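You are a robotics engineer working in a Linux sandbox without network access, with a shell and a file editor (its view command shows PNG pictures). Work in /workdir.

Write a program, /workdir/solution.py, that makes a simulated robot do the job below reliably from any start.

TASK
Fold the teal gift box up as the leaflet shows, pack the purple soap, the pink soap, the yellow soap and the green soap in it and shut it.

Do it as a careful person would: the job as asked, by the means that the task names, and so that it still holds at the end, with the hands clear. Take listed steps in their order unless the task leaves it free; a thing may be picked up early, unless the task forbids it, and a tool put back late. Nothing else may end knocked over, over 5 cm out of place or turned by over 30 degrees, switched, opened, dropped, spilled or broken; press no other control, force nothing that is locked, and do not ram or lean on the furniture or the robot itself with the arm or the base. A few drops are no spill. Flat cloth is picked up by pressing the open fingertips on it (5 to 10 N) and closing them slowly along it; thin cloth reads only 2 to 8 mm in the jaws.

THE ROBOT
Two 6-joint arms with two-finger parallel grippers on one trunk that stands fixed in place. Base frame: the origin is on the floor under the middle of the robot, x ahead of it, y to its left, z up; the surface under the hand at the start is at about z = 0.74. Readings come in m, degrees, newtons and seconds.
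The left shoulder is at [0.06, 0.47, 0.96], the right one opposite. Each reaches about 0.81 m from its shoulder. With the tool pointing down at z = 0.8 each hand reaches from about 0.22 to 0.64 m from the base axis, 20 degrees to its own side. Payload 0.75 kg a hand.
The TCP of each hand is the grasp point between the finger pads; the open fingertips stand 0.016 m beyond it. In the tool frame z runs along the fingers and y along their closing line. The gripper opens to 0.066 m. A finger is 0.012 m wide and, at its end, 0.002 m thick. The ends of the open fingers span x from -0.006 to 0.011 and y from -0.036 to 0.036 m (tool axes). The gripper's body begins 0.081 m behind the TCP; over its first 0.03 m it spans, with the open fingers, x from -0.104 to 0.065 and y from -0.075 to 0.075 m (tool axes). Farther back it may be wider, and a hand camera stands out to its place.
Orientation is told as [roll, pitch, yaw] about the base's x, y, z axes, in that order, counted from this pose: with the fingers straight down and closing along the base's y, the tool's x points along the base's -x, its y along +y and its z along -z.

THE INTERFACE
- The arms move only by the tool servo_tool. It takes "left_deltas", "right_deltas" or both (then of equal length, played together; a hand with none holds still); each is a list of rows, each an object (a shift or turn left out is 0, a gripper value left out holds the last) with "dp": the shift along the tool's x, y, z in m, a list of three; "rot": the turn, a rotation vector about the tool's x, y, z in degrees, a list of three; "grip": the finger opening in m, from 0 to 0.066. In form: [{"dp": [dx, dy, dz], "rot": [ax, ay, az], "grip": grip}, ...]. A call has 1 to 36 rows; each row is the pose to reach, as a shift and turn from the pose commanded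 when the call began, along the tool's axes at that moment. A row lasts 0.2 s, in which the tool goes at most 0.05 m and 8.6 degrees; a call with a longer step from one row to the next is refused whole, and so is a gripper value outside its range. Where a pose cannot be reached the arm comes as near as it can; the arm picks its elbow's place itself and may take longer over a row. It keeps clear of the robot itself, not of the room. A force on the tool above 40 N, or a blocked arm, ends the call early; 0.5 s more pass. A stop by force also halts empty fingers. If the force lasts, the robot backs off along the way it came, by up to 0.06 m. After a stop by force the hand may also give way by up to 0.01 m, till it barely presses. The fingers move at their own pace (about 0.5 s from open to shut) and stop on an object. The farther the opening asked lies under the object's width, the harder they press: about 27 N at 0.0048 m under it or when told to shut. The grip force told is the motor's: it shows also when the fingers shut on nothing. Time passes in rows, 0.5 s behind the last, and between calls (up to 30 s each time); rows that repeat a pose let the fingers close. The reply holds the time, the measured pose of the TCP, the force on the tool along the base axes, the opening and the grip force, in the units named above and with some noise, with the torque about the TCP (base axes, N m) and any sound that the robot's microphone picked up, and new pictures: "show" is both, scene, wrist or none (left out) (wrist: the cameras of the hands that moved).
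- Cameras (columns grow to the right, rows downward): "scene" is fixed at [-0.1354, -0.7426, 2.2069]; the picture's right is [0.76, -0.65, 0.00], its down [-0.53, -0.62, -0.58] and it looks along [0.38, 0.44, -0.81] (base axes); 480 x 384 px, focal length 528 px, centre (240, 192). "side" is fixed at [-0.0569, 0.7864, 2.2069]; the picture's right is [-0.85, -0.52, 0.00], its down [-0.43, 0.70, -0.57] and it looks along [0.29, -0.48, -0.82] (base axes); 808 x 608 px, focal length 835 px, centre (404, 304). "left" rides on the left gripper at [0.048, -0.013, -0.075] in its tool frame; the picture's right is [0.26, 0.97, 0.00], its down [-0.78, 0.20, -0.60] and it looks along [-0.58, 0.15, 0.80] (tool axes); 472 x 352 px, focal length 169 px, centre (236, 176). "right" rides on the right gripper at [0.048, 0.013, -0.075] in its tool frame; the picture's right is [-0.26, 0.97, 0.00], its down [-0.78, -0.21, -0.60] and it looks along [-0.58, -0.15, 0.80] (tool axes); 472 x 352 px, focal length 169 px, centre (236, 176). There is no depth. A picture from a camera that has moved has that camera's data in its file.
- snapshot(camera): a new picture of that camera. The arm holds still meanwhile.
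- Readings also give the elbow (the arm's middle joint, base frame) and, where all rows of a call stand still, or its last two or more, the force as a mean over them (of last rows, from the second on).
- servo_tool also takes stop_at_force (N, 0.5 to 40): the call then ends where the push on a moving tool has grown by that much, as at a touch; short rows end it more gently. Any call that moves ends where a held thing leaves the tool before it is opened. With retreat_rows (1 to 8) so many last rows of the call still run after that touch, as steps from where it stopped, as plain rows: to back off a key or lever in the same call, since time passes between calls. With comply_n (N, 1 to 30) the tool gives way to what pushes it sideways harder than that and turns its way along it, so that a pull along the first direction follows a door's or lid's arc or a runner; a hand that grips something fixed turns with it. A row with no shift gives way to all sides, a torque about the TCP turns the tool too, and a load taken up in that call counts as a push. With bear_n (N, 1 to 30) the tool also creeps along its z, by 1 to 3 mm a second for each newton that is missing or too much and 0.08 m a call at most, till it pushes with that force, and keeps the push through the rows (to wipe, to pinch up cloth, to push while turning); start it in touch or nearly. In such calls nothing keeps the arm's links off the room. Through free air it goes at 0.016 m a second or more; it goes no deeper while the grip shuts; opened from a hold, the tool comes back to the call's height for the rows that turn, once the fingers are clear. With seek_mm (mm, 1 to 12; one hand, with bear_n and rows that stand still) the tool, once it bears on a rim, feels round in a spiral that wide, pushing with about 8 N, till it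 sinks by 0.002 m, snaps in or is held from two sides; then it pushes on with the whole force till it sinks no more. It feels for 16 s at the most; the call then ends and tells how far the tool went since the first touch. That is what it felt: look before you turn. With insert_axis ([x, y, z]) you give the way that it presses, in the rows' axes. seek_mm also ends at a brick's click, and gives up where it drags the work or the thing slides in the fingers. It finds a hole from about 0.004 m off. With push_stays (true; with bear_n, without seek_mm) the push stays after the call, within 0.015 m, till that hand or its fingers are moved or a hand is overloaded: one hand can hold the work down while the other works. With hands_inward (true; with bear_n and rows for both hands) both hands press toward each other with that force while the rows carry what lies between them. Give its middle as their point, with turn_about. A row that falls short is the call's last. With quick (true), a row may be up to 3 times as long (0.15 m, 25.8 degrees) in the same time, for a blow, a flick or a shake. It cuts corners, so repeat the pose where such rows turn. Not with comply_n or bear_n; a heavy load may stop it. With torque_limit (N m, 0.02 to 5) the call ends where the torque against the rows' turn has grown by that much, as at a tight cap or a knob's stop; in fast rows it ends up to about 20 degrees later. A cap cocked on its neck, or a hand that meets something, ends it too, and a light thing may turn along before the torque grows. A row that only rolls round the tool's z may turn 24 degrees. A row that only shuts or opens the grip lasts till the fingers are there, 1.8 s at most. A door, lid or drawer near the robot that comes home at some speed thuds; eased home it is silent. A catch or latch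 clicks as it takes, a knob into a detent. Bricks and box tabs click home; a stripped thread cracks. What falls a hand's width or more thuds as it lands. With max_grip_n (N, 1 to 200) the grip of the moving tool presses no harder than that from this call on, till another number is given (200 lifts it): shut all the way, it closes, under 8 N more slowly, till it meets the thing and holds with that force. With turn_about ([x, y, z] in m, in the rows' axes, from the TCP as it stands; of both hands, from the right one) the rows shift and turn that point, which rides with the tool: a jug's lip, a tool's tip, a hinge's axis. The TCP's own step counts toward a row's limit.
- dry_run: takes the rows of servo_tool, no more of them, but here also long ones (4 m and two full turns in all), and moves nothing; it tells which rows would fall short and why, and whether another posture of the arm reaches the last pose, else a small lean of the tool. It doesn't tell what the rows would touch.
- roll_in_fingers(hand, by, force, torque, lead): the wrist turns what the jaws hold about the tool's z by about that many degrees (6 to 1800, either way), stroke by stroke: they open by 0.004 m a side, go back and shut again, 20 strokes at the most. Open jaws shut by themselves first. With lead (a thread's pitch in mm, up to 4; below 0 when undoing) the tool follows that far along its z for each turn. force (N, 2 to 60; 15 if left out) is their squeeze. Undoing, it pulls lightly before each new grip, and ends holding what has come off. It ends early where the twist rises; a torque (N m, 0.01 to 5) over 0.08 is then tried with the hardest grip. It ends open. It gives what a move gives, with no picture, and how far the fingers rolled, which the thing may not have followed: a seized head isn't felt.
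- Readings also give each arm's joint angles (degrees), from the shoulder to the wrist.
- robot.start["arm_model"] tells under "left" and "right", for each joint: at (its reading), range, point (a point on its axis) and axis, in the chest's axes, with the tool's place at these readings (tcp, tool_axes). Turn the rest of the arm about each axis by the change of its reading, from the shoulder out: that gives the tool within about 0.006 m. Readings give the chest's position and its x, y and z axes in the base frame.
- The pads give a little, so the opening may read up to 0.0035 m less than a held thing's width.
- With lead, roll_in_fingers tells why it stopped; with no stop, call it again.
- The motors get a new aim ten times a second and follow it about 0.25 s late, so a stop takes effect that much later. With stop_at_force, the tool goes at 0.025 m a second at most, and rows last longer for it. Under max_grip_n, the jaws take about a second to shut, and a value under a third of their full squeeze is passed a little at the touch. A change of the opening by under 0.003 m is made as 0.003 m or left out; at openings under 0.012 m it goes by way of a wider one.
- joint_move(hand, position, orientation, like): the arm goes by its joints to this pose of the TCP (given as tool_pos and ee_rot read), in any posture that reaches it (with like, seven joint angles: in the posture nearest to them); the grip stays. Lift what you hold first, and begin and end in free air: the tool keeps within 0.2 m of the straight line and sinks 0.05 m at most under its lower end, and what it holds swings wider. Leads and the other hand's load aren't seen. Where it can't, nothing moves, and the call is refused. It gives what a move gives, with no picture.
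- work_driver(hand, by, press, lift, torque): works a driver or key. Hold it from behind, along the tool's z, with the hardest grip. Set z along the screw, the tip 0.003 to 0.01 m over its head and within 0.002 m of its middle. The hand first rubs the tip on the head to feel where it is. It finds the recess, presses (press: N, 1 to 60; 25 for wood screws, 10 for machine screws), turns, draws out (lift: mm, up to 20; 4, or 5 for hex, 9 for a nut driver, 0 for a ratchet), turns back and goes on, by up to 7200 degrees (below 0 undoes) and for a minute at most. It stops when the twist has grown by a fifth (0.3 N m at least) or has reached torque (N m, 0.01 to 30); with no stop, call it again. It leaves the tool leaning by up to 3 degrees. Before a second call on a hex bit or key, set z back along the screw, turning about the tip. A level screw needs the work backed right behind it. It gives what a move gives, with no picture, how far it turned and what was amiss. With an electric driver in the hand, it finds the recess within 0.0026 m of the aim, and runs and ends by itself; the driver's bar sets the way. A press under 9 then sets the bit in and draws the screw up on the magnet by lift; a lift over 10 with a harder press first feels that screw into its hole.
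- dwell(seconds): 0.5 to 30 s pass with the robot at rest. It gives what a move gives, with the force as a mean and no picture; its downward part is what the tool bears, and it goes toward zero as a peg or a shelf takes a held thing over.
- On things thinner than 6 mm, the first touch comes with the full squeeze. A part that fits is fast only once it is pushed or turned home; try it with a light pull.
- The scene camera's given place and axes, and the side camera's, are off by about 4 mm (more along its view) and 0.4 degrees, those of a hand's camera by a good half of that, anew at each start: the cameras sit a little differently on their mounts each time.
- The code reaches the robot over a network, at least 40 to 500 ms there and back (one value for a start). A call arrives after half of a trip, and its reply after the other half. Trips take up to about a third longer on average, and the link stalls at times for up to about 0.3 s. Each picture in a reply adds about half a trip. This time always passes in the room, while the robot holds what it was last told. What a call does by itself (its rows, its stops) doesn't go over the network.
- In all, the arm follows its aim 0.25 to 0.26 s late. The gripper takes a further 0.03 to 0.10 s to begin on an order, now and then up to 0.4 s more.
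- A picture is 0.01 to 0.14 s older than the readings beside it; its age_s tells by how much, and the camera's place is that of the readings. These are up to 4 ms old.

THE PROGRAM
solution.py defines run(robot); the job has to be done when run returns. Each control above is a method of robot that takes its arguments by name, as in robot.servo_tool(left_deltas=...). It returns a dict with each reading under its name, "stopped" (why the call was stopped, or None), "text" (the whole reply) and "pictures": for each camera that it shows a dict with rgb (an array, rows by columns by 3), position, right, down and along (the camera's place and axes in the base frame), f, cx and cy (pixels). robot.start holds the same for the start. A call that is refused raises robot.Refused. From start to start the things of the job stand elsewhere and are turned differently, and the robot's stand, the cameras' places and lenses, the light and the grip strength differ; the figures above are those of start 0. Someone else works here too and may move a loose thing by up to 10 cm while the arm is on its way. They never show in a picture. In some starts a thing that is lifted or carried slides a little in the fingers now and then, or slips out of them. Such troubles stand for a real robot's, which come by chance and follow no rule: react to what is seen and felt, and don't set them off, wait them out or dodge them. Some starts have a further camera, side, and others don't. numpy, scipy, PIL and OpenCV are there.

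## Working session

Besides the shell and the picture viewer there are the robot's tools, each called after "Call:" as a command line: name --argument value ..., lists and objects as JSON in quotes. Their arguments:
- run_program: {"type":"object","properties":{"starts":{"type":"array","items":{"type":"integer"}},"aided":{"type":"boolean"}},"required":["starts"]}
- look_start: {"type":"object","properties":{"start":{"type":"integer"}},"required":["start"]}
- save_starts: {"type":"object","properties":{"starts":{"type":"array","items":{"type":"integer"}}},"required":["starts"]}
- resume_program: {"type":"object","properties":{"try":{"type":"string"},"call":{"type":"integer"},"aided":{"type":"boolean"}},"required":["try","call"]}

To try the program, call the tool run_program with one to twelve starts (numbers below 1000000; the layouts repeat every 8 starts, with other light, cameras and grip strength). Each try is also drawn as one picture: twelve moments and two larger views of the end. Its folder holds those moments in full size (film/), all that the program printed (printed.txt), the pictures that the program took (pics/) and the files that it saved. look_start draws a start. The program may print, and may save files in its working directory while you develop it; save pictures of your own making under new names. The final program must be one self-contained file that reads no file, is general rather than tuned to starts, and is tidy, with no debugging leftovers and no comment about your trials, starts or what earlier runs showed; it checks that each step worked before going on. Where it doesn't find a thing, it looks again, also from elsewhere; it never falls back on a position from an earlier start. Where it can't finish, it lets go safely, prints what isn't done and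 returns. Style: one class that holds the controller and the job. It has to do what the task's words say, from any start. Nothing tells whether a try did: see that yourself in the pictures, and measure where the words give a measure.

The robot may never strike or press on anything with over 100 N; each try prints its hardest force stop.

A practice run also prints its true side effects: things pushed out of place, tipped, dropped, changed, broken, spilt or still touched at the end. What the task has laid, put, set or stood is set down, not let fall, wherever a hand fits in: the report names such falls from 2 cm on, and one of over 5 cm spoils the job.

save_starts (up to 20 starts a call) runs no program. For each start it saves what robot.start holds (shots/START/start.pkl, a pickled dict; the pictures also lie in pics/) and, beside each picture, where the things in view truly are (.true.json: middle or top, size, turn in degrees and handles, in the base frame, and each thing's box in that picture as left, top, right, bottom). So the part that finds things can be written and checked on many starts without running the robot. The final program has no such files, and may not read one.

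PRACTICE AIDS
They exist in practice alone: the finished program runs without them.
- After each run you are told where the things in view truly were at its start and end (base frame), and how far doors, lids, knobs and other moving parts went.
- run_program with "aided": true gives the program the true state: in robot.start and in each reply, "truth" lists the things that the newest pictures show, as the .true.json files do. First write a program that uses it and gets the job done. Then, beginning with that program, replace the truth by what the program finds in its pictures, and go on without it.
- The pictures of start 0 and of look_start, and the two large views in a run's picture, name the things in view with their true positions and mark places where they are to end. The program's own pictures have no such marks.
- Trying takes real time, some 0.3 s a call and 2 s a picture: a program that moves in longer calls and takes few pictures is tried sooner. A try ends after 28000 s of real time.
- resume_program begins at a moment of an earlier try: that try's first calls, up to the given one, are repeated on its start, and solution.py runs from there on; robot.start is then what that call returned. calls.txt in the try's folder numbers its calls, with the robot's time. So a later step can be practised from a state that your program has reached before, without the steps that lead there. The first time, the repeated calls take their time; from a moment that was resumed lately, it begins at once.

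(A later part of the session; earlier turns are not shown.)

```bash
cd /workdir/dev && cat p0_head.py p1_arm.py
```

```text
import re

import cv2
import numpy as np
from scipy.ndimage import map_coordinates
from scipy.optimize import least_squares
from scipy.spatial.transform import Rotation

HANDS = ("left", "right")
SIGN = {"left": 1, "right": -1}
OTHER = {"left": "right", "right": "left"}
X, Y, Z = np.eye(3)
DOWN = np.diag([-1.0, 1.0, -1.0])  # tool axes at roll, pitch, yaw = 0
TIP = np.array([0.0015, 0.0, 0.016])  # middle of the fingertips, tool frame
OPEN = 0.066
CARD = 0.003
STIFFNESS = np.array([0.75, 4.8, 5.0, 0.5, 0.9, 0.2])  # of the joints, N m per degree

# Silhouette edges of the +y finger (tool frame, y counted from the jaw face).
FINGER_EDGES = np.array([
    [[-0.0012, 0.0001, 0.0160], [-0.0204, 0.0054, -0.0366]],
    [[-0.0018, 0.0002, 0.0150], [0.0040, 0.0001, 0.0165]],
    [[0.0074, 0.0034, 0.0186], [0.0174, 0.0222, -0.0284]],
    [[-0.0186, 0.0079, -0.0590], [-0.0186, 0.0079, -0.0694]]])


def turn(axis, degrees):
    axis = np.asarray(axis, float)
    return Rotation.from_rotvec(np.radians(degrees) * axis / np.linalg.norm(axis)).as_matrix()


def from_vector(vector):
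    return Rotation.from_rotvec(vector).as_matrix()


def to_vector(matrix):
    return Rotation.from_matrix(matrix).as_rotvec()


def mirrored(points):
    return [(x, -y) for x, y in points[::-1]]


def blank_panels():
    """The cut pattern in the box frame (x toward the lid, y to the left):
    name -> (parent, point on the crease, crease axis, outline)."""
    def whole(half):
        return half + mirrored(half)

    panels = {
        "base": (None, None, None, whole([(-0.0592, 0.1114), (0.0592, 0.1114)])),
        "front": ("base", (-0.0592, 0), Y, whole([(-0.1002, 0.1114), (-0.0592, 0.1114)])),
        "top": ("front", (-0.1002, 0), Y, whole([(-0.1069, 0.109), (-0.1002, 0.109)])),
        "inner": ("top", (-0.1069, 0), Y, whole([(-0.145, 0.1067), (-0.1069, 0.109)])),
        "back": ("base", (0.0592, 0), -Y, whole([(0.0592, 0.1114), (0.1003, 0.1114)])),
        "lid": ("back", (0.1003, 0), -Y, whole([(0.1003, 0.108), (0.2087, 0.108)])),
        "tuck": ("lid", (0.2087, 0), -Y, whole([(0.2087, 0.1017), (0.2407, 0.091)]))}
    for hand, sign in SIGN.items():
        put = list if sign > 0 else mirrored
        side = hand + " side"
        ear = [(0.0557, 0.1145), (0.0557, 0.151), (0.086, 0.151), (0.106, 0.140), (0.106, 0.1145)]
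        panels[side] = ("base", (0, sign * 0.1114), sign * X, put(
            [(-0.0557, 0.1114), (-0.0557, 0.1528), (0.0557, 0.1528), (0.0557, 0.1114)]))
        panels[hand + " front ear"] = (side, (-0.0557, 0), Y, put([(-x, y) for x, y in ear[::-1]]))
        panels[hand + " back ear"] = (side, (0.0557, 0), -Y, put(ear))
        panels[hand + " wing"] = ("lid", (0, sign * 0.107), sign * X, put(
            [(0.106, 0.107), (0.1123, 0.121), (0.1267, 0.1317), (0.1443, 0.140),
             (0.189, 0.140), (0.2017, 0.107)]))
    return panels


PANELS = blank_panels()


def panel_poses(folds):
    """Rotation and shift of each panel in the box frame for these crease angles."""
    poses = {}
    for name, (parent, point, axis, _) in PANELS.items():
        if parent is None:
            poses[name] = (np.eye(3), np.zeros(3))
            continue
        rotation = turn(axis, folds.get(name, 0.0))
        pivot = np.array([*point, CARD / 2])
        outer, shift = poses[parent]
        poses[name] = (outer @ rotation, outer @ (pivot - rotation @ pivot) + shift)
    return poses


def project(view, points):
    local = (points - view["position"]) @ view["axes"].T
    depth = np.maximum(local[..., 2:], 1e-3)
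    return view["centre"] + view["f"] * local[..., :2] / depth


def on_level(view, pixels, height):
    rays = np.concatenate([(pixels - view["centre"]) / view["f"], np.ones_like(pixels[..., :1])], -1)
    rays = rays @ view["axes"]
    return view["position"] + rays * (height - view["position"][2]) / np.minimum(rays[..., 2:], -1e-3)


def profiles(image, pixels, normals, offsets):
    """The image sampled along a short line through each pixel."""
    at = pixels[:, None] + offsets[None, :, None] * normals[:, None] - 0.5
    return map_coordinates(image, [at[..., 1], at[..., 0]], order=1, cval=np.nan)


def peaks(score, offsets):
    """Height and sub-sample place of each row's highest peak."""
    rows = np.arange(len(score))
    best = score.argmax(1)
    inner = np.clip(best, 2, score.shape[1] - 3)
    height = score[rows, best] * (best == inner)
    near = np.arange(-2, 3)
    weight = np.maximum(score[rows[:, None], inner[:, None] + near] - 0.6 * height[:, None], 1e-9)
    return height, (weight * offsets[inner[:, None] + near]).sum(1) / weight.sum(1)


def soften(residual, scale):
    """Residuals whose squares give a Cauchy loss."""
    return np.sign(residual) * scale * np.sqrt(np.log1p((residual / scale) ** 2))


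class Trouble(Exception):
    """A step of the job did not work."""


class BoxPacker:
    def __init__(self, robot):
        self.robot = robot
        self.reading = robot.start
        self.chain = {hand: self.load_chain(robot.start["arm_model"][hand]) for hand in HANDS}
        self.offset = {hand: np.zeros(6) for hand in HANDS}  # true minus read joint angles
        self.mount = {hand: np.zeros(6) for hand in HANDS}  # hand camera's error on its mount
        self.grip = {hand: robot.start[hand + "_gripper_width"] for hand in HANDS}
        self.aim, self.command, self.heading, self.goal = {}, {}, {}, {}
        self.lag_data = {hand: [] for hand in HANDS}
        self.lag = {hand: self.fit_lag(hand) for hand in HANDS}
        for hand in HANDS:
            self.resync(hand)
        self.box = np.zeros(4)  # x, y, z of the floor panel's middle, and its yaw
        self.folds = {}

    # ---- arm kinematics ----

    def load_chain(self, model):
        used = [0, 1, 3, 4, 5, 6]
        chest = np.array(self.reading["chest position"])
        axis = np.array(model["axis"])[used]
        return {"at": np.array(model["at"])[used], "range": np.array(model["range"])[used],
                "point": np.array(model["point"])[used] + chest,
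                "axis": axis / np.linalg.norm(axis, axis=1)[:, None],
                "tcp": np.array(model["tcp"]) + chest,
                "tool": Rotation.from_matrix(np.array(model["tool_axes"]).T).as_matrix()}

    def links(self, hand, joints):
        """TCP, tool axes, and a point and the axis of each joint."""
        chain = self.chain[hand]
        turns = from_vector(chain["axis"] * np.radians(joints - chain["at"])[:, None])
        rotation, shift, points, axes = np.eye(3), np.zeros(3), [], []
        for point, axis, local in zip(chain["point"], chain["axis"], turns):
            points.append(rotation @ point + shift)
            axes.append(rotation @ axis)
            shift = rotation @ (point - local @ point) + shift
            rotation = rotation @ local
        return rotation @ chain["tcp"] + shift, rotation @ chain["tool"], np.array(points), np.array(axes)

    def solve_joints(self, hand, position, rotation, seed):
        """Joint angles near the seed for a TCP pose, and whether the arm can take them."""
        joints = np.array(seed, float)
        for _ in range(60):
            at, tool, points, axes = self.links(hand, joints)
            error = np.r_[position - at, to_vector(rotation @ tool.T)]
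            if np.abs(error).max() < 1e-5:
                break
            jacobian = np.vstack([np.cross(axes, at - points).T, axes.T])
            step = np.degrees(np.linalg.solve(jacobian.T @ jacobian + 1e-6 * np.eye(6), jacobian.T @ error))
            joints += step * min(1.0, 15.0 / np.abs(step).max())
        low, high = self.chain[hand]["range"].T
        inside = np.all(joints > low + 3) and np.all(joints < high - 3) and joints[2] > 20
        return joints, bool(inside and np.abs(error).max() < 1e-3)

    def read_pose(self, hand):
        rotation = Rotation.from_euler("xyz", self.reading[hand + "_ee_rot"], degrees=True).as_matrix()
        return np.array(self.reading[hand + "_tool_pos"]), rotation @ DOWN

    def read_joints(self, hand):
        coarse = np.array(self.reading[hand + "_joint angles"])[[0, 1, 3, 4, 5, 6]]
        return self.solve_joints(hand, *self.read_pose(hand), coarse)[0]

    def true_pose(self, hand, joints=None):
        joints = self.read_joints(hand) if joints is None else joints
        return self.links(hand, joints + self.offset[hand])[:2]

    # ---- soft joints: sag and friction are learned and fed forward ----

    def lag_terms(self, hand, joints, heading):
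        """Per joint: its gravity load, the way it last moved, and a constant."""
        at, tool, points, axes = self.links(hand, joints)
        masses = [(1, 0.8, 0.3 * points[1] + 0.7 * points[2]), (2, 0.32, 0.4 * points[2] + 0.6 * points[3]),
                  (3, 0.41, 0.3 * points[3] + 0.7 * points[4]), (4, 0.12, 0.5 * (points[4] + points[5])),
                  (5, 0.75, at + tool @ [-0.012, 0, -0.105])]
        load = np.zeros(6)
        for last, mass, centre in masses:
            arm = np.cross(centre - points[:last + 1], -9.81 * mass * Z)
            load[:last + 1] += (arm * axes[:last + 1]).sum(1)
        return np.stack([load, -heading, np.ones(6)], 1)

    def fit_lag(self, hand):
        prior = np.array([[0, 0.1, 0], [0.14, 0.75, 0], [0.11, 0.4, 0], [0, 0.15, 0], [0, 0.15, 0], [0, 0.15, 0]])
        spread = np.array([[0.01, 0.1, 0.2], [0.05, 0.3, 0.5], [0.05, 0.2, 0.3],
                           [0.2, 0.1, 0.2], [0.2, 0.1, 0.2], [0.01, 0.1, 0.2]])
        fitted = []
        for j in range(6):
            rows = [terms[j] / 0.15 for terms, _ in self.lag_data[hand][-25:]]
            values = [lag[j] / 0.15 for _, lag in self.lag_data[hand][-25:]]
            rows += list(np.diag(1 / spread[j]))
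            values += list(prior[j] / spread[j])
            fitted.append(np.linalg.lstsq(np.array(rows), np.array(values), rcond=None)[0])
        return np.array(fitted)

    def resync(self, hand):
        """Start afresh from the measured pose, as the robot does after a stop."""
        self.aim[hand] = self.read_joints(hand)
        self.command[hand] = self.links(hand, self.aim[hand])[:2]
        self.heading[hand] = np.zeros(6)
        self.rebase(hand)

    def call(self, control, **arguments):
        reply = getattr(self.robot, control)(**arguments)
        if control != "snapshot":
            self.reading = reply
        return reply

    def play(self, tracks, hold=1, show="none", free=False, **options):
        """Run both hands' lists of (read joint angles, grip, the joints' give), one row each."""
        commands = {}
        for hand, track in tracks.items():
            commands[hand] = []
            for joints, grip, give in track:
                self.heading[hand] = np.clip(self.heading[hand] + (joints - self.aim[hand]) / 0.08, -1, 1)
                self.aim[hand], self.grip[hand] = joints, grip
                lag = (self.lag_terms(hand, joints, self.heading[hand]) * self.lag[hand]).sum(1)
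                commands[hand].append((*self.links(hand, joints + give - lag)[:2], grip))
            commands[hand] += commands[hand][-1:] * hold
        count, first = len(next(iter(commands.values()))), 0
        while first < count:
            rows = {}
            for hand, poses in commands.items():
                origin, axes = self.command[hand]
                rows[hand + "_deltas"] = [
                    {"dp": (axes.T @ (position - origin)).tolist(),
                     "rot": np.degrees(to_vector(axes.T @ rotation)).tolist(), "grip": float(grip)}
                    for position, rotation, grip in poses[first:first + 36]]
            reply = self.call("servo_tool", show=show if first + 36 >= count else "none", **rows, **options)
            if reply["stopped"] and "left the tool" in reply["stopped"]:
                first += int(re.search(r"row (\d+)", reply["stopped"]).group(1))
                first = min(first, count - 1)
                self.command.update({hand: self.read_pose(hand) for hand in commands})
            elif reply["stopped"] or "out of reach" in reply["text"]:
                for hand in commands:
                    self.resync(hand)
                raise Trouble("the arm was stopped: " + str(reply["stopped"] or "out of reach"))
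            else:
                first = min(first + 36, count)
                self.command.update({hand: poses[first - 1][:2] for hand, poses in commands.items()})
        if free:
            for hand in tracks:
                self.learn_lag(hand)
        return reply

    def learn_lag(self, hand):
        joints = self.read_joints(hand)
        lag = joints - self.solve_joints(hand, *self.command[hand], joints)[0]
        if np.abs(lag).max() < 4:
            self.lag_data[hand].append((self.lag_terms(hand, joints, self.heading[hand]), lag))
            self.lag[hand] = self.fit_lag(hand)

    def give(self, hand, joints, force):
        """By how much the joints give when the fingertips push with this force."""
        at, tool, points, axes = self.links(hand, joints)
        return np.cross(axes, at + tool @ TIP - points) @ force / STIFFNESS

    def tilt_and_roll(self, hand, start, goal):
        """The turn between two goals as a tilt and a roll, taken the way round that the wrist allows."""
        change = start[1].T @ goal[1]
        axis = np.cross(Z, change[:, 2])
        tilt = axis * np.arccos(np.clip(change[2, 2], -1, 1)) / (np.linalg.norm(axis) + 1e-12)
        roll = to_vector(from_vector(-tilt) @ change)[2]
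        if abs(roll) > 1:
            joints = self.solve_joints(hand, goal[0], start[1] @ from_vector(tilt), start[4])[0]
            sense = np.sign(self.links(hand, joints)[3][5] @ goal[1][:, 2])
            if abs(joints[5] + sense * np.degrees(roll)) > 180:
                roll -= np.sign(roll) * 2 * np.pi
        return tilt, roll * Z

    def follow(self, paths, step=0.025, swing=5.5, **options):
        """Lead the hands in step through lists of goals (true TCP position, rotation, grip, push)."""
        length = max(len(path) for path in paths.values())
        last = {hand: self.goal[hand] for hand in paths}
        tracks = {hand: [] for hand in paths}
        for index in range(length):
            goals = {hand: path[min(index, len(path) - 1)] for hand, path in paths.items()}
            tips = {hand: (last[hand][0] + last[hand][1] @ TIP, goals[hand][0] + goals[hand][1] @ TIP) for hand in paths}
            turns = {hand: self.tilt_and_roll(hand, last[hand], goals[hand]) for hand in paths}
            count = 1 + int(max(max(np.linalg.norm(tips[hand][1] - tips[hand][0]) / step,
                                    np.degrees(np.linalg.norm(sum(turns[hand]))) / swing,
                                    np.linalg.norm(goals[hand][3] - last[hand][3]) / 2.1) for hand in paths))
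            for hand, (position, rotation, grip, push) in goals.items():
                _, from_rotation, from_grip, from_push, joints = last[hand]
                grip = from_grip if grip is None else grip
                for part in np.arange(1, count + 1) / count:
                    axes = from_rotation @ from_vector(turns[hand][0] * part) @ from_vector(turns[hand][1] * part)
                    tip = tips[hand][0] + (tips[hand][1] - tips[hand][0]) * part
                    joints, possible = self.solve_joints(hand, tip - axes @ TIP, axes, joints)
                    if not possible:
                        raise Trouble("the %s hand cannot reach %s" % (hand, np.round(position, 3)))
                    give = self.give(hand, joints, from_push + (push - from_push) * part)
                    tracks[hand].append((joints - self.offset[hand], from_grip + (grip - from_grip) * part, give))
                last[hand] = (position, rotation, grip, push, joints)
        self.goal.update(last)
        return self.play(tracks, **options)

    def rebase(self, hand):
        """Take the joints' present aim as the goal to go on from."""
        joints = self.aim[hand] + self.offset[hand]
        self.goal[hand] = (*self.links(hand, joints)[:2], self.grip[hand], np.zeros(3), joints)

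    # ---- poses in the box frame, given for the left hand and mirrored for the right ----

    def box_frame(self, frame=None):
        frame = self.box if frame is None else frame
        return turn(Z, frame[3]), frame[:3]

    def pose(self, hand, tip, yaw=-90.0, lean=0.0, toward=90.0, grip=None, finger=0, push=(0, 0, 0), frame=None):
        """The goal that puts the fingertips' middle (or finger +1 or -1) at tip. The tool
        is turned by yaw, then its wrist leans by lean toward that compass direction."""
        mirror = np.diag([1.0, SIGN[hand], 1.0])
        rotation = turn(turn(Z, toward) @ Y, lean) @ turn(Z, yaw) @ DOWN
        width = self.grip[hand] if grip is None else grip
        position = np.asarray(tip, float) - rotation @ (TIP + finger * width / 2 * Y)
        axes, origin = self.box_frame(frame)
        return origin + axes @ mirror @ position, axes @ mirror @ rotation @ mirror, grip, axes @ mirror @ push

    def tip(self, hand, finger=0):
        """Where the fingertips are now, in that hand's (mirrored) box frame."""
        position, rotation = self.true_pose(hand)
        width = self.reading[hand + "_gripper_width"]
        point = position + rotation @ (TIP + SIGN[hand] * finger * width / 2 * Y)
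        axes, origin = self.box_frame()
        return axes.T @ (point - origin) * [1, SIGN[hand], 1]

    def raised(self, goal, height):
        """The goal without push, lifted till both open fingertips are that high over the table."""
        position, rotation, grip = goal[:3]
        lowest = (position + rotation @ TIP)[2] - abs(rotation[2, 1]) * OPEN / 2 - self.box[2]
        return position + max(height - lowest, 0) * Z, rotation, grip, np.zeros(3)

    def travel(self, goals, height=0.07, **options):
        """Bring the hands to these goals by way of that height."""
        paths = {hand: [self.raised(self.goal[hand], height), self.raised(goal, height), goal]
                 for hand, goal in goals.items()}
        return self.follow(paths, free=True, **options)
```

```bash
cd /workdir/dev && cat p4_fold.py && cat e13.py e13a.py
```

```text
    # ---- folding ----

    def wait(self, seconds):
        self.call("dwell", seconds=seconds)

    def hold_down(self, hand, spot, force=10.0, yaw=-90, lean=25, grip=0.05, height=0.07):
        """Pin the card to the table with the fingertips."""
        def at(z, push=0):
            return self.pose(hand, (*spot, z), yaw, lean, grip=grip, push=(0, 0, -push))
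        self.travel({hand: at(0.02)}, height)
        self.follow({hand: [at(0.004), at(0.004, force)]})

    def let_go(self, hand, height=0.07):
        self.follow({hand: [self.raised(self.goal[hand], -1), self.raised(self.goal[hand], height)]})

    def retire(self, hand, height=0.07):
        """Lift the hand and take it out of the other one's way."""
        lifted = self.raised(self.goal[hand], height)
        axes, origin = self.box_frame()
        outward = SIGN[hand] * axes[:, 1]
        aside = lifted[0] + max(0.19 - (lifted[0] - origin) @ outward, 0) * outward
        self.follow({hand: [self.raised(self.goal[hand], -1), lifted, (aside, *lifted[1:])]}, free=True)

    def shift_box(self, target, along, touch):
        """Take the box between the outer fingers of both hands and slide it to the target."""
        def at(y, z, push=(0, 0, 0)):
            return {hand: self.pose(hand, (along, y, z), 0, 25, grip=0.05, finger=1, push=push) for hand in HANDS}

        def run(*steps, **options):
            self.follow({hand: [step[hand] for step in steps] for hand in HANDS}, **options)
        self.travel(at(touch + 0.012, 0.02))
        run(at(touch + 0.01, 0), at(touch + 0.01, 0, (0, 0, -1.5)), at(touch, 0, (0, 0, -1.5)), at(touch, 0, (0, -3, -1)), step=0.01)
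        self.box = np.array([*target, self.box[2], 0.0])
        run(at(touch, 0, (0, -3, -1)), step=0.015)
        run(at(touch, 0), at(touch + 0.012, 0.005), at(touch + 0.012, 0.05))

    def scoop(self, hand, x, y, z, toward=90, push=(0, 0, 0)):
        """The goal that puts the lower finger of the open, leaning hand there, pad up."""
        return self.pose(hand, (x, y, z), toward - 90, 45, toward, OPEN, 1, push)

    def flap_arc(self, hand, x, crease, radius, angles, toward=90, force=0.0):
        """Goals that lead the lower fingertip round a crease along x, behind the flap."""
        goals = []
        for angle in angles:
            sin, cos = np.sin(np.radians(angle)), np.cos(np.radians(angle))
            push = force * angle / max(angles) * np.array([0, -sin, cos])
            goals.append(self.scoop(hand, x, crease + radius * cos + 0.003 * sin,
                                    max(0.002, CARD / 2 + radius * sin - 0.003 * cos), toward, push))
        return goals

    def start_side(self, hand):
        """Bend a side up a little by its front ear, which hangs over the table's edge."""
        x = -0.072
        self.travel({hand: self.scoop(hand, x, 0.167, 0.01, 65)})
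        self.hold_down(OTHER[hand], (-0.02, 0.0))
        self.follow({hand: [self.scoop(hand, x, 0.165, -0.01, 65), self.scoop(hand, x, 0.139, -0.01, 65),
                            self.scoop(hand, x, 0.137, 0.008, 65), self.scoop(hand, x, 0.131, 0.022, 65)]}, step=0.01)
        self.wait(2)
        self.report("side started")
        self.follow({hand: [self.scoop(hand, x, 0.14, 0.004, 65), self.scoop(hand, x, 0.17, 0.002, 65)]}, step=0.01)
        self.retire(OTHER[hand])
        self.retire(hand)

    def fold_side(self, hand):
        self.travel({hand: self.scoop(hand, 0, 0.167, 0.015)})
        self.hold_down(OTHER[hand], (0, 0))
        self.follow({hand: [self.scoop(hand, 0, 0.163, 0.002)] + self.flap_arc(hand, 0, 0.1114, 0.03, range(0, 131, 10), force=2.5)}, step=0.01)
        self.wait(10)
        self.report("side over")
        self.follow({hand: self.flap_arc(hand, 0, 0.1114, 0.03, range(130, 49, -10)) + [self.scoop(hand, 0, 0.155, 0.03)]}, step=0.01)
        self.report("side rest")

    def both(self, goals, **options):
        """Lead both hands, as mirror images, through the goals that a function gives for a hand."""
        return self.follow({hand: goals(hand) for hand in HANDS}, **options)

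    def grasp(self, hands, force):
        """Shut the fingers with that force; gives the widths of what they hold."""
        self.follow({hand: [(*self.goal[hand][:2], 0.0, self.goal[hand][3])] for hand in hands}, hold=5, max_grip_n=force)
        return np.array([self.reading[hand + "_gripper_width"] for hand in hands])

    def release(self, hands, width):
        self.follow({hand: [(*self.goal[hand][:2], width, np.zeros(3))] for hand in hands}, hold=2)

    def fold_ears(self, front):
        """Take one hand's front ear and the other's back ear by their faces and swing them in."""
        def at(hand, angle, side=85, grip=None):
            end = -1 if hand == front else 1
            name = "left front ear" if end < 0 else "left back ear"
            rotation, shift = panel_poses({"left side": side, name: angle})[name]
            tip = rotation @ [end * 0.0937, 0.1284, CARD / 2] + shift
            lean = np.interp(angle, [50, 90, 130, 145], [0, 18, 18, 12])
            return self.pose(hand, tip, (end - 1) * 90 - end * angle, lean, 90 + end * (90 - angle), grip)
        self.travel({hand: at(hand, 0, 72, 0.042) for hand in HANDS})
        self.both(lambda hand: [at(hand, 3, 80, 0.02)])
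        self.report("widths", self.grasp(HANDS, 200))
        self.both(lambda hand: [at(hand, angle) for angle in range(15, 146, 10)], step=0.01)
        self.wait(8)
        self.report("ear over")
        self.both(lambda hand: [at(hand, angle, 80) for angle in range(135, 84, -10)], step=0.01)
        self.release(HANDS, 0.016)
        self.report("ear rest")

    def raise_front(self, hand):
        """Lift the front wall, which hangs over the table's edge, from its side."""
        def at(angle, y):
            sin, cos = np.sin(np.radians(angle)), np.cos(np.radians(angle))
            return self.scoop(hand, -0.0592 - 0.058 * cos - 0.009 * sin, y, 0.058 * sin - 0.014 * cos, 55 + 0.35 * angle)
        self.travel({hand: self.scoop(hand, -0.117, 0.13, 0.01, 55)})
        self.hold_down(OTHER[hand], (0.025, 0.0), 15, yaw=90, lean=30)
        self.follow({hand: [at(0, 0.128), at(0, 0.094)] + [at(angle, 0.094) for angle in range(10, 91, 10)]}, step=0.01)
        self.wait(5)
        self.report("front up")
        self.follow({hand: [at(angle, 0.094) for angle in range(80, 29, -10)] + [at(30, 0.135)]}, step=0.01)
        self.report("front rest")

    def hold_side(self, hand):
        """Grip a side wall at its foot, stand it upright and pin the box down."""
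        def at(y, z, lean, toward, grip, push=0):
            return self.pose(hand, (0.025, y, z), 0, lean, toward, grip, push=(0, 0, -push))
        self.travel({hand: at(0.116, 0.008, 9, 0, 0.042)}, 0.08)
        self.follow({hand: [at(0.112, 0.007, 10, 8, 0.012)]})
        self.report("side width", self.grasp([hand], 200))
        self.follow({hand: [at(0.112, 0.004, 10, 8, 0, 15)]})

    def roll_front(self, hand):
        """Push the inner wall over with the far finger and squeeze it against the front wall."""
        def at(x, z, grip, back, ahead=0.0, down=0.0):
            return self.pose(hand, (x, 0.045, z), -90, np.hypot(back, 18), np.degrees(np.arctan2(18, -back)), grip, 1,
                             (ahead, 0, -down))
        self.travel({hand: at(-0.145, 0.045, 0, 0)}, 0.09)
        self.follow({hand: [at(*goal) for goal in (
            (-0.11, 0.055, 0, 8, 0.5), (-0.064, 0.074, 0.03, 12, 0.8), (-0.044, 0.072, 0.06, 15, 1.8, 0.5),
            (-0.031, 0.062, 0.06, 22, 1.2, 1.5), (-0.024, 0.052, 0.042, 28, 1.5, 3))]}, step=0.004, swing=3)
        for goal in ((-0.021, 0.043, 0.043, 22, 2, 5), (-0.023, 0.031, 0.038, 12, 1.5, 7), (-0.031, 0.02, 0.029, 6, 1, 9),
                     (-0.04, 0.014, 0.02, 2, 1, 9), (-0.047, 0.012, 0.013, 0, 1, 8)):
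            self.follow({hand: [at(*goal)]}, step=0.003, swing=3)
            self.report("roll")
        self.report("width", self.grasp([hand], 200))
        self.report("squeezed")

    def press_top(self, hand):
        def at(z, down=0):
            return self.pose(hand, (-0.0545, 0.07, z), 0, 20, grip=0, push=(0, 0, -down))
        self.follow({hand: [(*self.goal[hand][:3], np.zeros(3))]})
        self.release([hand], 0.03)
        self.travel({hand: at(0.055)})
        self.release([OTHER[hand]], 0.014)
        self.ck("squeezed")
        for down in (5, 15):
            self.follow({hand: [at(0.044, down)]}, step=0.003, hold=3, max_grip_n=200)
            self.report("down")
        self.report("width", self.grasp([OTHER[hand]], 200))
        self.report("pressed")
        self.release([OTHER[hand]], 0.04)
        self.report("released")
def main(s):
    s.folds={'left side':76,'right side':76,'front':90,'top':20,'inner':20,**{h+e:86 for h in HANDS for e in(' front ear',' back ear')}}
    s.hold_side('right'); s.tr('held'); s.ck('held')
    s.roll_front('left'); s.folds.update(top=60,inner=120,front=90); s.press_top('right'); s.retire('right'); s.retire('left');  s.sync(); s.tr('after')
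    s.ck('rolled'); s.shot('left'); s.shot('right')
_m=main
def main(s):
    s.let_go('right',.09); s.follow({'left':[s.pose('left',(-.1,.12,.1))]}); _m(s)
```

```bash
cd /workdir/dev && cat dbg.py mk.sh dry.py q.py && cat p2_cal.py p3_job.py
```

```text
import pickle, base64, traceback, time
np.set_printoptions(precision=4,suppress=True,linewidth=220)
SHORT={'left side':'left side','right side':'right side','front wall':'front','wall top':'top','inner wall':'inner','back wall':'back','lid':'lid','left lid wing':'left wing','right lid wing':'right wing'}
class Dev(BoxPacker):
    def boot(s,state=None):
        s.log=[]; s.n=0; s.truth={}
        if state:
            d=pickle.loads(base64.b64decode(state)); s.__dict__.update(d)
            s.reading=dict(s.reading,**{k:v for k,v in s.robot.start.items()})
            if 'goal' not in d:
                s.goal={}; [s.rebase(h) for h in HANDS]
        s.note(s.robot.start)
    def note(s,r):
        for t in r.get('truth',[]):
            n=t['name'].replace('teal gift box ',''); s.truth[SHORT.get(n,n)]=dict(t,n=s.n)
    def call(s,control,**a):
        r=super().call(control,**a); s.n+=1; s.note(r)
        s.log.append(dict(n=s.n,r=dict(r),aim=dict(s.aim),heading=dict(s.heading),box=s.box.copy(),folds=dict(s.folds)))
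        for l in r['text'].split('\n'):
            if any(w in l for w in('reach','sound','clear','click','short','hear','stopped')): print('  >',s.n,l[:160])
        return r
    def report(s,*a):
        if s.dry: return
        if len(a)==1 and s.truth: s.tr(a[0])
        else: print(s.n,*a)
    def play(s,tracks,**k):
        st={h:(s.aim[h]+s.offset[h],s.grip[h]) for h in HANDS}; worst={}
        for i in range(0,len(next(iter(tracks.values()))),1):
            for h,t in tracks.items(): st[h]=(t[i][0]+s.offset[h],t[i][1])
            if s.dry:
                for n,v in clearances(s,st).items(): worst[n]=min(worst.get(n,1),v)
        bad={n:round(v*1000) for n,v in worst.items() if v<(.015 if 'j6' in n or 'table' in n else .012)}
        bad,s.lastbad={n:v for n,v in bad.items() if v<s.lastbad.get(n,99)-1},bad
        if bad: print('  !! call',s.n+1,traceback.extract_stack()[-3].name,traceback.extract_stack()[-4].name,bad)
        return super().play(tracks,**k)
    dry=False; shown={}; lastbad={}
    def soap(s,n):
        t=s.truth[n+' soap']; return np.r_[np.array(t['centre'][:2])+s.tdelta[:2],s.box[2],(t['yaw']+180)%180-90]
    def ck(s,name):
        if s.dry: return
        d={k:v for k,v in s.__dict__.items() if k not in('robot','log')}; d['reading']={k:v for k,v in s.reading.items() if k!='pictures'}
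        pickle.dump(d,open(f'ck_{name}.pkl','wb')); print('== ck',name,'call',s.n,'t',s.reading['t'])
    def tr(s,tag=''):
        if s.dry: return
        b=s.truth.get('teal gift box'); 
        f=' '.join('%s=%.0f'%(''.join(w[0] for w in n.split()) if ' ' in n else n,t['now']) for n,t in sorted(s.truth.items()) if 'now' in t and t['n']==s.n and abs(t['now']-s.shown.get(n,0))>1.5)
        s.shown={**s.shown,**{n:t['now'] for n,t in s.truth.items() if 'now' in t and t['n']==s.n and abs(t['now']-s.shown.get(n,0))>1.5}}
        print(s.n,tag,'|',f,'|',(b['centre'],b['yaw']+90,b['tilt']) if b and b['n']==s.n else '','| err L',s.err('left'),'R',s.err('right'),'Ft %.1f %.1f'%(s.ft('left'),s.ft('right')))
    def ft(s,h):
        q=s.read_joints(h); c=s.solve_joints(h,*s.command[h],q)[0]; at,tool,P,A=s.links(h,q)
        m=np.cross(A[0],at+tool@TIP-P[0]); return (c-q)[0]*STIFFNESS[0]/np.linalg.norm(m)*np.sign(m[0])
    def tbox(s):
        A=[[0,0,0]];B=[s.truth['teal gift box']['centre']]
        T=panel_poses({n:t['now'] for n,t in s.truth.items() if 'now' in t})
        mid={'front ear':.1327,'back ear':.1327}
        for n,t in s.truth.items():
            if n in PANELS and t['n']==s.truth['teal gift box']['n'] and n in('left side','right side','front','back'):
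                A.append([*PANELS[n][1],0]);B.append(t['pivot'])
        A=np.array(A)[:,:2];B=np.array(B)[:,:2];a=A-A.mean(0);b=B-B.mean(0)
        yaw=np.degrees(np.arctan2((a[:,0]*b[:,1]-a[:,1]*b[:,0]).sum(),(a*b).sum())) if len(A)>2 else s.truth['teal gift box']['yaw']+90
        return np.r_[B.mean(0)-turn(Z,yaw)[:2,:2]@A.mean(0),.74,yaw]
    def sync(s):
        if s.dry: return
        if not hasattr(s,'tdelta'): s.tdelta=s.box-s.tbox()
        s.box=s.tbox()+s.tdelta
    def err(s,h):
        return np.round(1000*(s.true_pose(h)[0]-s.goal[h][0])).astype(int)
def run(robot):
    if STATE:
        s=Dev.__new__(Dev); s.robot=robot
    else: s=Dev(robot)
    s.boot(STATE); s.dry='clearances' in globals()
    if s.dry: robot.s=s
    try: main(s)
    except Exception: print(traceback.format_exc()[-900:])
    if not s.dry: pickle.dump(dict(log=s.log,offset=s.offset,mount=s.mount,chain=s.chain,lag_data=s.lag_data),open('log.pkl','wb'))
#!/bin/bash
# usage: mk.sh experiment.py [checkpoint.pkl]
cd /workdir
cat dev/p[0-9]_*.py dev/dbg.py $1 > solution.py
if [ -n "$2" ]; then echo "STATE='$(base64 -w0 $2)'" >> solution.py; python3 -c "import pickle;print('resume at call',pickle.load(open('$2','rb'))['n'])"; else echo "STATE=None" >> solution.py; fi
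python3 -m py_compile solution.py
# runs solution.py against a perfect kinematic robot, with the collision model
import sys; src=open('/workdir/solution.py').read(); exec(src); exec(open('/workdir/dev/geo.py').read())
class R:
    dry=True; start={}; t=0
    def reply(r):
        s=r.s; d=dict(s.reading,stopped=None,text='',truth=[],pictures={c:dict(rgb=np.zeros((4,4,3)),f=1,cx=0,cy=0,position=X,right=X,down=Y,along=Z) for c in('left','right','side','scene')})
        for h in HANDS:
            p,Rm=s.links(h,s.aim[h])[:2]; d[h+'_tool_pos']=p; d[h+'_ee_rot']=Rotation.from_matrix(Rm@DOWN.T).as_euler('xyz',degrees=True)
            d[h+'_joint angles']=np.insert(s.aim[h],2,0); d[h+'_gripper_width']=s.grip[h]
        return d
    def servo_tool(r,**k):
        for n,rows in k.items():
            if n.endswith('deltas'):
                r.t+=.2*len(rows)/sum(x.endswith('deltas') for x in k)
                P=np.array([[0,0,0]]+[w['dp'] for w in rows]); Q=Rotation.from_rotvec([[0,0,0]]+[w['rot'] for w in rows],degrees=True)
                a=np.linalg.norm(np.diff(P,axis=0),axis=1).max(); b=np.degrees((Q[:-1].inv()*Q[1:]).magnitude()).max()
                if a>.05 or b>8.6: print('  !! row too long',r.s.n+1,a,b)
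        r.t+=1; return r.reply()
    def dwell(r,seconds): r.t+=seconds; return r.reply()
    def snapshot(r,camera): return r.reply()
Dev.learn_lag=lambda s,h:None
r=R(); run(r); print('dry: calls',r.s.n,'time',round(r.t))
# interactive helper: python3 -i or exec; gives s (dry Dev at checkpoint), chk(goalsdict)
src=open('/workdir/solution.py').read(); exec(src); exec(open('/workdir/dev/geo.py').read())
class _R: start={}
s=Dev.__new__(Dev); s.robot=_R(); s.boot(STATE); s.dry=True
def jn(h,g,seed=None):
    q,ok=s.solve_joints(h,g[0],g[1],s.goal[h][4] if seed is None else seed); return q,ok
def chk(goals,seeds=None):
    st={};oks=[]
    for h in HANDS:
        g=goals.get(h,s.home(h)); 
        yaw=np.degrees(np.arctan2(-g[1][1,0],-g[1][0,0]))
        seed=np.array([50,40,70,0,60,50.]); seed[5]=np.clip(50+SIGN[h]*yaw,-170,170)
        q,ok=jn(h,g,seeds[h] if seeds else seed); st[h]=(q,g[2] if g[2] is not None else .003); oks.append(ok)
    return {k:round(v*1000) for k,v in clearances(s,st).items()},oks,st
    # ---- cameras ----

    @staticmethod
    def nominal_mount(hand):
        sign = SIGN[hand]
        return (np.array([0.0474, -sign * 0.0127, -0.0746]),
                np.array([[sign * 0.2565, 0.9665, 0.0], [-0.7755, sign * 0.2058, -0.5968],
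                          [-0.5768, sign * 0.1531, 0.8024]]))

    def shot(self, camera, reply=None):
        """A picture with what is needed to place its camera."""
        picture = (reply or self.call("snapshot", camera=camera))["pictures"][camera]
        shot = {"camera": camera, "rgb": picture["rgb"], "f": picture["f"],
                "centre": np.array([picture["cx"], picture["cy"]], float),
                "position": np.array(picture["position"]),
                "axes": np.array([picture["right"], picture["down"], picture["along"]])}
        if camera in HANDS:
            shot["joints"] = self.read_joints(camera)
            shot["width"] = self.reading[camera + "_gripper_width"]
        return shot

    def tool_view(self, shot, mount):
        position, axes = self.nominal_mount(shot["camera"])
        return dict(shot, position=position + mount[:3] / 1000, axes=axes @ from_vector(np.radians(mount[3:])).T)

    def view(self, shot, offset=None, error=None):
        """The shot with its camera where it truly was; error is a further shift (mm) and turn (degrees)."""
        hand = shot["camera"]
        position, axes = shot["position"], shot["axes"]
        if hand in HANDS:
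            local = self.tool_view(shot, self.mount[hand])
            at, tool = self.links(hand, shot["joints"] + (self.offset[hand] if offset is None else offset))[:2]
            position, axes = at + tool @ local["position"], local["axes"] @ tool.T
        if error is not None:
            position, axes = position + error[:3] / 1000, axes @ from_vector(np.radians(error[3:])).T
        return dict(shot, position=position, axes=axes)

    def calibrate_mount(self, hand, shots):
        """Find how the hand camera sits on its mount from the outline of the open fingers."""
        points, along, inside = [], [], []
        for sign in (1, -1):
            for (start, end), count in zip(FINGER_EDGES, (24, 4, 20, 6)):
                flip, jaw = np.array([1, sign, 1]), shots[0]["width"] / 2 * Y
                points += [(start + part * (end - start) + jaw) * flip for part in np.linspace(0, 1, count)]
                along += [(end - start) * flip * 0.01] * count
                inside += [(np.array([0, 0.006, min(-0.01, start[2] - 0.005)]) + jaw) * flip] * count
        points, along, inside = np.array(points), np.array(along), np.array(inside)

        def outline(mount):
            view = self.tool_view(shots[0], mount)
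            pixels = project(view, points)
            normals = (project(view, points + along) - pixels) @ [[0, 1], [-1, 0]]
            normals *= np.sign(((pixels - project(view, inside)) * normals).sum(1))[:, None]
            return pixels, normals / np.linalg.norm(normals, axis=1)[:, None]

        mount = np.zeros(6)
        for reach in (16, 10, 5, 3, 2):
            pixels, normals = outline(mount)
            offsets = np.arange(-reach - 3, reach + 3.01, 0.25)
            found = []
            for shot in shots:
                light = profiles(shot["rgb"] @ np.float32([0.3, 0.59, 0.11]), pixels, normals, offsets)
                rise = np.nan_to_num(light[:, 16:-8] - light[:, 8:-16]) * (light[:, :-24] < 90)
                height, place = peaks(rise, offsets[12:-12])
                found.append((pixels + place[:, None] * normals, height > 20))

            def residuals(trial):
                at, across = outline(trial)
                gaps = [((target - at) * across).sum(1)[good] for target, good in found]
                return np.r_[soften(np.concatenate(gaps) / 0.5, max(reach / 3, 1)), trial / [2, 2, 2, 0.25, 0.25, 0.25]]

            mount = least_squares(residuals, mount).x
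        self.mount[hand] = mount

    # ---- the flat blank ----

    @staticmethod
    def colours(rgb):
        """How teal and how much like bare wood each pixel is."""
        red, green, blue = np.moveaxis(rgb.astype(np.float32), 2, 0)
        total = red + green + blue + 30
        teal = (np.minimum(green, blue) - red - 1.5 * np.maximum(green - blue - 0.04 * total, 0)) / total
        return teal, np.minimum((red - blue) / total, (red - 70) / 300)

    @staticmethod
    def blank_distance():
        """Signed distance to the flat blank's outline on a 1 mm grid about the box frame's origin."""
        mask = np.zeros((1000, 1000), np.uint8)
        for *_, outline in PANELS.values():
            cv2.fillPoly(mask, [np.round((np.array(outline)[:, ::-1] + 0.5) * 16000).astype(np.int32)], 1, shift=4)
        mask = cv2.morphologyEx(mask, cv2.MORPH_CLOSE, np.ones((5, 5), np.uint8))
        return (cv2.distanceTransform(1 - mask, cv2.DIST_L2, 5) - cv2.distanceTransform(mask, cv2.DIST_L2, 5)) / 1000

    def find_blank(self, shots):
        """The blank's rough place: where it covers the most teal and the least wood in the fixed cameras."""
        cell, height = 0.004, self.box[2]
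        grid = np.stack(np.meshgrid(np.arange(0, 0.9, cell), np.arange(-0.6, 0.6, cell), [height], indexing="ij"), -1)
        score = 0
        for shot in shots:
            teal, wood = self.colours(shot["rgb"])
            pixels = project(shot, grid[:, :, 0]).astype(np.float32) - 0.5
            vote = (teal > 0.06).astype(np.float32) - (wood > 0.08)
            score = score + cv2.remap(vote, pixels[..., 0], pixels[..., 1], cv2.INTER_LINEAR)
        distance = self.blank_distance()
        local = np.stack(np.meshgrid(*[np.arange(-75, 76) * cell] * 2, indexing="ij"), -1)
        best = (-np.inf, None)
        for yaw in range(-90, 91, 2):
            index = np.round(local @ turn(Z, yaw)[:2, :2] * 1000 + 500).astype(int)
            gap = distance[index[..., 0], index[..., 1]]
            pattern = ((gap < 0) - 1.0 * ((gap >= 0) & (gap < 0.015))).astype(np.float32)
            match = cv2.filter2D(score, -1, pattern, borderType=cv2.BORDER_CONSTANT) / (gap < 0).sum()
            if match.max() > best[0]:
                best = (match.max(), np.r_[grid[np.unravel_index(match.argmax(), match.shape)][0], yaw])
        return best[1] if best[0] > 0.35 else None

    def rough_offsets(self, hand, shots):
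        """Joint offsets that lay the border between teal and wood roughly on the blank's outline."""
        distance = self.blank_distance()
        axes, origin = self.box_frame()
        borders = []
        for shot in shots:
            teal, wood = self.colours(shot["rgb"])
            near_wood = cv2.dilate((wood > 0.08).astype(np.uint8), np.ones((5, 5), np.uint8)) > 0
            pixels = np.argwhere((teal > 0.06) & near_wood)[::8, ::-1] + 0.5
            spots = on_level(self.view(shot), pixels, origin[2] + CARD)
            borders.append(pixels[np.linalg.norm(spots - origin, axis=1) < 0.33])

        def residuals(offset, scale):
            gaps = []
            for shot, pixels in zip(shots, borders):
                local = (on_level(self.view(shot, offset), pixels, origin[2] + CARD) - origin) @ axes
                gaps.append(map_coordinates(distance, local[:, :2].T * 1000 + 500, order=1, mode="nearest"))
            return np.r_[soften(np.concatenate(gaps) / 0.01, scale), offset / [1, 1, 1, 3, 3, 3]]

        for scale in (3, 1, 0.4):
            self.offset[hand] = least_squares(residuals, self.offset[hand], args=(scale,), diff_step=None).x

    @staticmethod
    def blank_rim():
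        """Points round the flat blank's outer edge, and their outward normals."""
        distance = BoxPacker.blank_distance()
        points, normals = [], []
        for *_, outline in PANELS.values():
            for start, end in zip(np.array(outline), np.roll(outline, -1, 0)):
                length = np.linalg.norm(end - start)
                along = (end - start) / length
                normal = np.array([-along[1], along[0]])
                for point in start + np.arange(0.003, length - 0.002, 0.004)[:, None] * along:
                    on_tab = point[0] < -0.14 and 0.04 < abs(point[1]) < 0.082
                    if not on_tab and distance[tuple(np.round((point + 0.004 * normal) * 1000 + 500).astype(int))] > 0.002:
                        points.append([*point, 0])
                        normals.append([*normal, 0])
        return np.array(points), np.array(normals)

    def rim_edges(self, view, rim, reach):
        """The rim points that are seen against the table, the pixels where they are, and the edge normals."""
        axes, origin = self.box_frame()
        local, outward = rim[0].copy(), rim[1] @ axes.T
        facing = ((view["position"] - origin - local @ axes.T) * outward).sum(1) > 0
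        local[:, 2] = np.where(facing, 0, CARD)
        points = origin + local @ axes.T
        pixels = project(view, points)
        normals = (project(view, points + np.cross(outward, Z) * 0.001) - pixels) @ [[0, 1], [-1, 0]]
        normals *= np.sign(((project(view, points + outward * 0.001) - pixels) * normals).sum(1))[:, None]
        normals /= np.linalg.norm(normals, axis=1)[:, None] + 1e-12
        offsets = np.arange(-reach - 4, reach + 4.01, 0.5)
        teal = profiles(self.colours(view["rgb"])[0], pixels, normals, offsets)
        red = profiles(view["rgb"][..., 0].astype(np.float32), pixels, normals, offsets)
        rise = np.nan_to_num(red[:, 10:-6] - red[:, 6:-10]) * (teal[:, :-16] > 0.05) * (red[:, 16:] > 80)
        height, place = peaks(rise, offsets[8:-8])
        good = height > 20
        return local[good], (pixels + place[:, None] * normals)[good], normals[good]

    def calibrate_arms(self, shots):
        """Fit the blank's place and both arms' joint offsets to its outline in the hand pictures."""
        rim = self.blank_rim()
        start = self.box.copy()
        errors = np.zeros((len(shots), 6))
        spread = np.r_[[1.0, 1.0, 1.0, 3, 3, 3] * 2, 0.01, 0.01, 0.003, 2.0, np.tile([1.2] * 3 + [0.25] * 3, len(shots))]
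        for reach in (10, 6, 3, 2):
            edges = [self.rim_edges(self.view(shot, error=error), rim, reach) for shot, error in zip(shots, errors)]

            def gaps(values, index):
                shot, (local, pixels, normals) = shots[index], edges[index]
                box = start + values[12:16]
                offset = values[:6] if shot["camera"] == "left" else values[6:12]
                view = self.view(shot, offset, values[16 + 6 * index:22 + 6 * index])
                return ((project(view, box[:3] + local @ turn(Z, box[3]).T) - pixels) * normals).sum(1)

            values = np.r_[self.offset["left"], self.offset["right"], self.box - start, errors.ravel()]
            for _ in range(4):
                normal, slope = np.diag(spread ** -2.0), values / spread ** 2
                for index, shot in enumerate(shots):
                    first = 6 * HANDS.index(shot["camera"])
                    used = np.r_[first:first + 6, 12:16, 16 + 6 * index:22 + 6 * index]
                    gap = gaps(values, index)
                    nudges = np.diag(spread)[used] * 1e-3
                    jacobian = np.stack([(gaps(values + nudge, index) - gap) / nudge.max() for nudge in nudges], 1)
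                    weight = 1 / (1 + (gap / (reach / 4)) ** 2) / 0.7 ** 2
                    normal[np.ix_(used, used)] += jacobian.T @ (jacobian * weight[:, None])
                    slope[used] += jacobian.T @ (gap * weight)
                values = values - np.linalg.solve(normal, slope)
            self.offset = {"left": values[:6], "right": values[6:12]}
            self.box, errors = start + values[12:16], values[16:].reshape(-1, 6)
        self.report("calibration", self.offset, self.box, [len(e[0]) for e in edges], np.sqrt((errors ** 2).mean(0)))
        return errors

    def report(self, *items):
        pass

    # ---- the job ----

    def home(self, hand):
        return np.array([0.30, SIGN[hand] * 0.36, 0.93]), turn(Z, -SIGN[hand] * 45) @ DOWN, OPEN, np.zeros(3)

    def survey(self):
        self.box[2] = 0.74
        self.follow({hand: [self.home(hand)] for hand in HANDS}, free=True)
        fixed = [self.shot(camera) for camera in ("scene", "side") if camera in self.robot.start["pictures"]]
        self.box = self.find_blank(fixed)
        self.report("rough", self.box)
        shots = []
        for tip, yaw, lean, toward in (((0, 0.15, 0.11), -90, 0, 90), ((-0.1, 0.13, 0.07), -45, 0, 90),
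                                       ((0.07, 0.15, 0.07), -135, 15, 135), ((-0.08, 0.12, 0.07), 0, 30, 90),
                                       ((0, 0.16, 0.06), -90, 35, 90)):
            reply = self.follow({hand: [self.pose(hand, tip, yaw, lean, toward)] for hand in HANDS},
                                hold=2, show="wrist", free=True)
            shots += [self.shot(hand, reply) for hand in HANDS]
        for hand in HANDS:
            own = [shot for shot in shots if shot["camera"] == hand]
            self.calibrate_mount(hand, own)
            self.rough_offsets(hand, own)
        self.report("mount", self.mount, self.offset)
        self.calibrate_arms(shots)
        for hand in HANDS:
            self.rebase(hand)
```

```bash
cd /workdir && ls runs/036_start5 runs/036_start5/film runs/036_start5/pics && cat runs/036_start5/printed.txt | tail -40; tail -30 runs/036_start5/calls.txt | cut -c1-200
```

```text
runs/036_start5:
calls.txt
ck_held.pkl
ck_rolled.pkl
ck_squeezed.pkl
film
film.png
log.pkl
pics
printed.txt
solution.py

runs/036_start5/film:
00_339s.png
01_339s.png
02_359s.png
03_359s.png
04_359s.png
05_379s.png
06_379s.png
07_402s.png
08_402s.png
09_402s.png
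10_415s.png
11_415s.png

runs/036_start5/pics:
165_left.json
165_left.png
166_right.json
166_right.png
98 side width [0.0019]
99 held | front=43 lfe=86 ls=76 rbe=86 rfe=86 rs=89 | ([0.393, 0.007, 0.741], 0.0, 0) | err L [ 2 -1  2] R [2 1 3] Ft -0.2 0.2
== ck held call 99 t 361.6
102 roll | front=92 inner=59 lbe=86 lfe=98 ls=78 rfe=117 top=33 | ([0.398, 0.006, 0.741], -1.0, 0) | err L [ 0 -2  5] R [5 0 2] Ft 2.3 -0.1
103 roll | inner=88 lfe=94 ls=80 rfe=102 top=26 | ([0.398, 0.006, 0.741], -1.0, 0) | err L [ 4 -3  6] R [5 0 2] Ft 1.4 -0.1
104 roll | front=89 inner=106 lfe=89 ls=82 rfe=89 top=30 | ([0.398, 0.006, 0.741], -1.0, 0) | err L [ 7 -2  8] R [5 0 2] Ft 0.4 -0.1
105 roll | inner=114 ls=84 top=37 | ([0.398, 0.006, 0.741], -1.0, 0) | err L [10  0  6] R [5 0 3] Ft -0.1 -0.1
  > 106 stopped in row 3 (left hand): the held thing left the tool; the commanded pose is now the measured one
  > 107 stopped in row 1 (left hand): the held thing left the tool; the commanded pose is now the measured one
108 roll | front=90 inner=121 ls=87 top=49 | ([0.397, 0.006, 0.742], 0.0, 0) | err L [7 1 1] R [5 0 3] Ft 0.1 -0.1
109 width [0.0081]
109 squeezed | top=58 | ([0.397, 0.006, 0.742], -1.0, 0) | err L [ 5  2 -1] R [5 0 3] Ft 0.3 -0.0
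== ck squeezed call 113 t 397.1
114 down | inner=120 top=51 | ([0.394, 0.006, 0.742], 1.0, 0) | err L [ 3  1 -1] R [ 3  4 16] Ft -0.4 0.1
115 down |  | ([0.394, 0.006, 0.742], 1.0, 0) | err L [ 3  1 -1] R [-1 -4  3] Ft -0.4 0.0
116 width [0.0081]
116 pressed | inner=121 top=58 | ([0.396, 0.006, 0.742], 1.0, 1) | err L [ 3  1 -1] R [-2 -4  3] Ft -0.3 0.0
117 released | front=83 inner=89 ls=85 rs=85 top=36 | ([0.391, 0.01, 0.742], 7.0, 0) | err L [ 3  1 -1] R [-3 -4  3] Ft -0.4 0.2
119 after | front=79 inner=84 rfe=88 | ([0.381, 0.151, 0.789], 7.0, 8) | err L [ 0  0 -1] R [ 5  4 19] Ft 0.3 -0.1
== ck rolled call 119 t 413.5
92 339.0 s servo_tool
93 341.9 s servo_tool
94 345.4 s servo_tool
95 350.1 s servo_tool
96 355.3 s servo_tool
97 356.6 s servo_tool
98 358.9 s servo_tool
99 361.6 s servo_tool
100 364.0 s servo_tool
101 371.6 s servo_tool
102 373.2 s servo_tool
103 375.1 s servo_tool
104 377.6 s servo_tool
105 379.5 s servo_tool
106 381.9 s servo_tool
107 383.9 s servo_tool
108 385.0 s servo_tool
109 387.3 s servo_tool
110 390.0 s servo_tool
111 391.6 s servo_tool
112 394.5 s servo_tool
113 397.1 s servo_tool
114 399.4 s servo_tool
115 401.9 s servo_tool
116 404.1 s servo_tool
117 406.3 s servo_tool
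118 410.4 s servo_tool
119 413.5 s servo_tool
120 413.9 s snapshot
121 414.4 s snapshot
```

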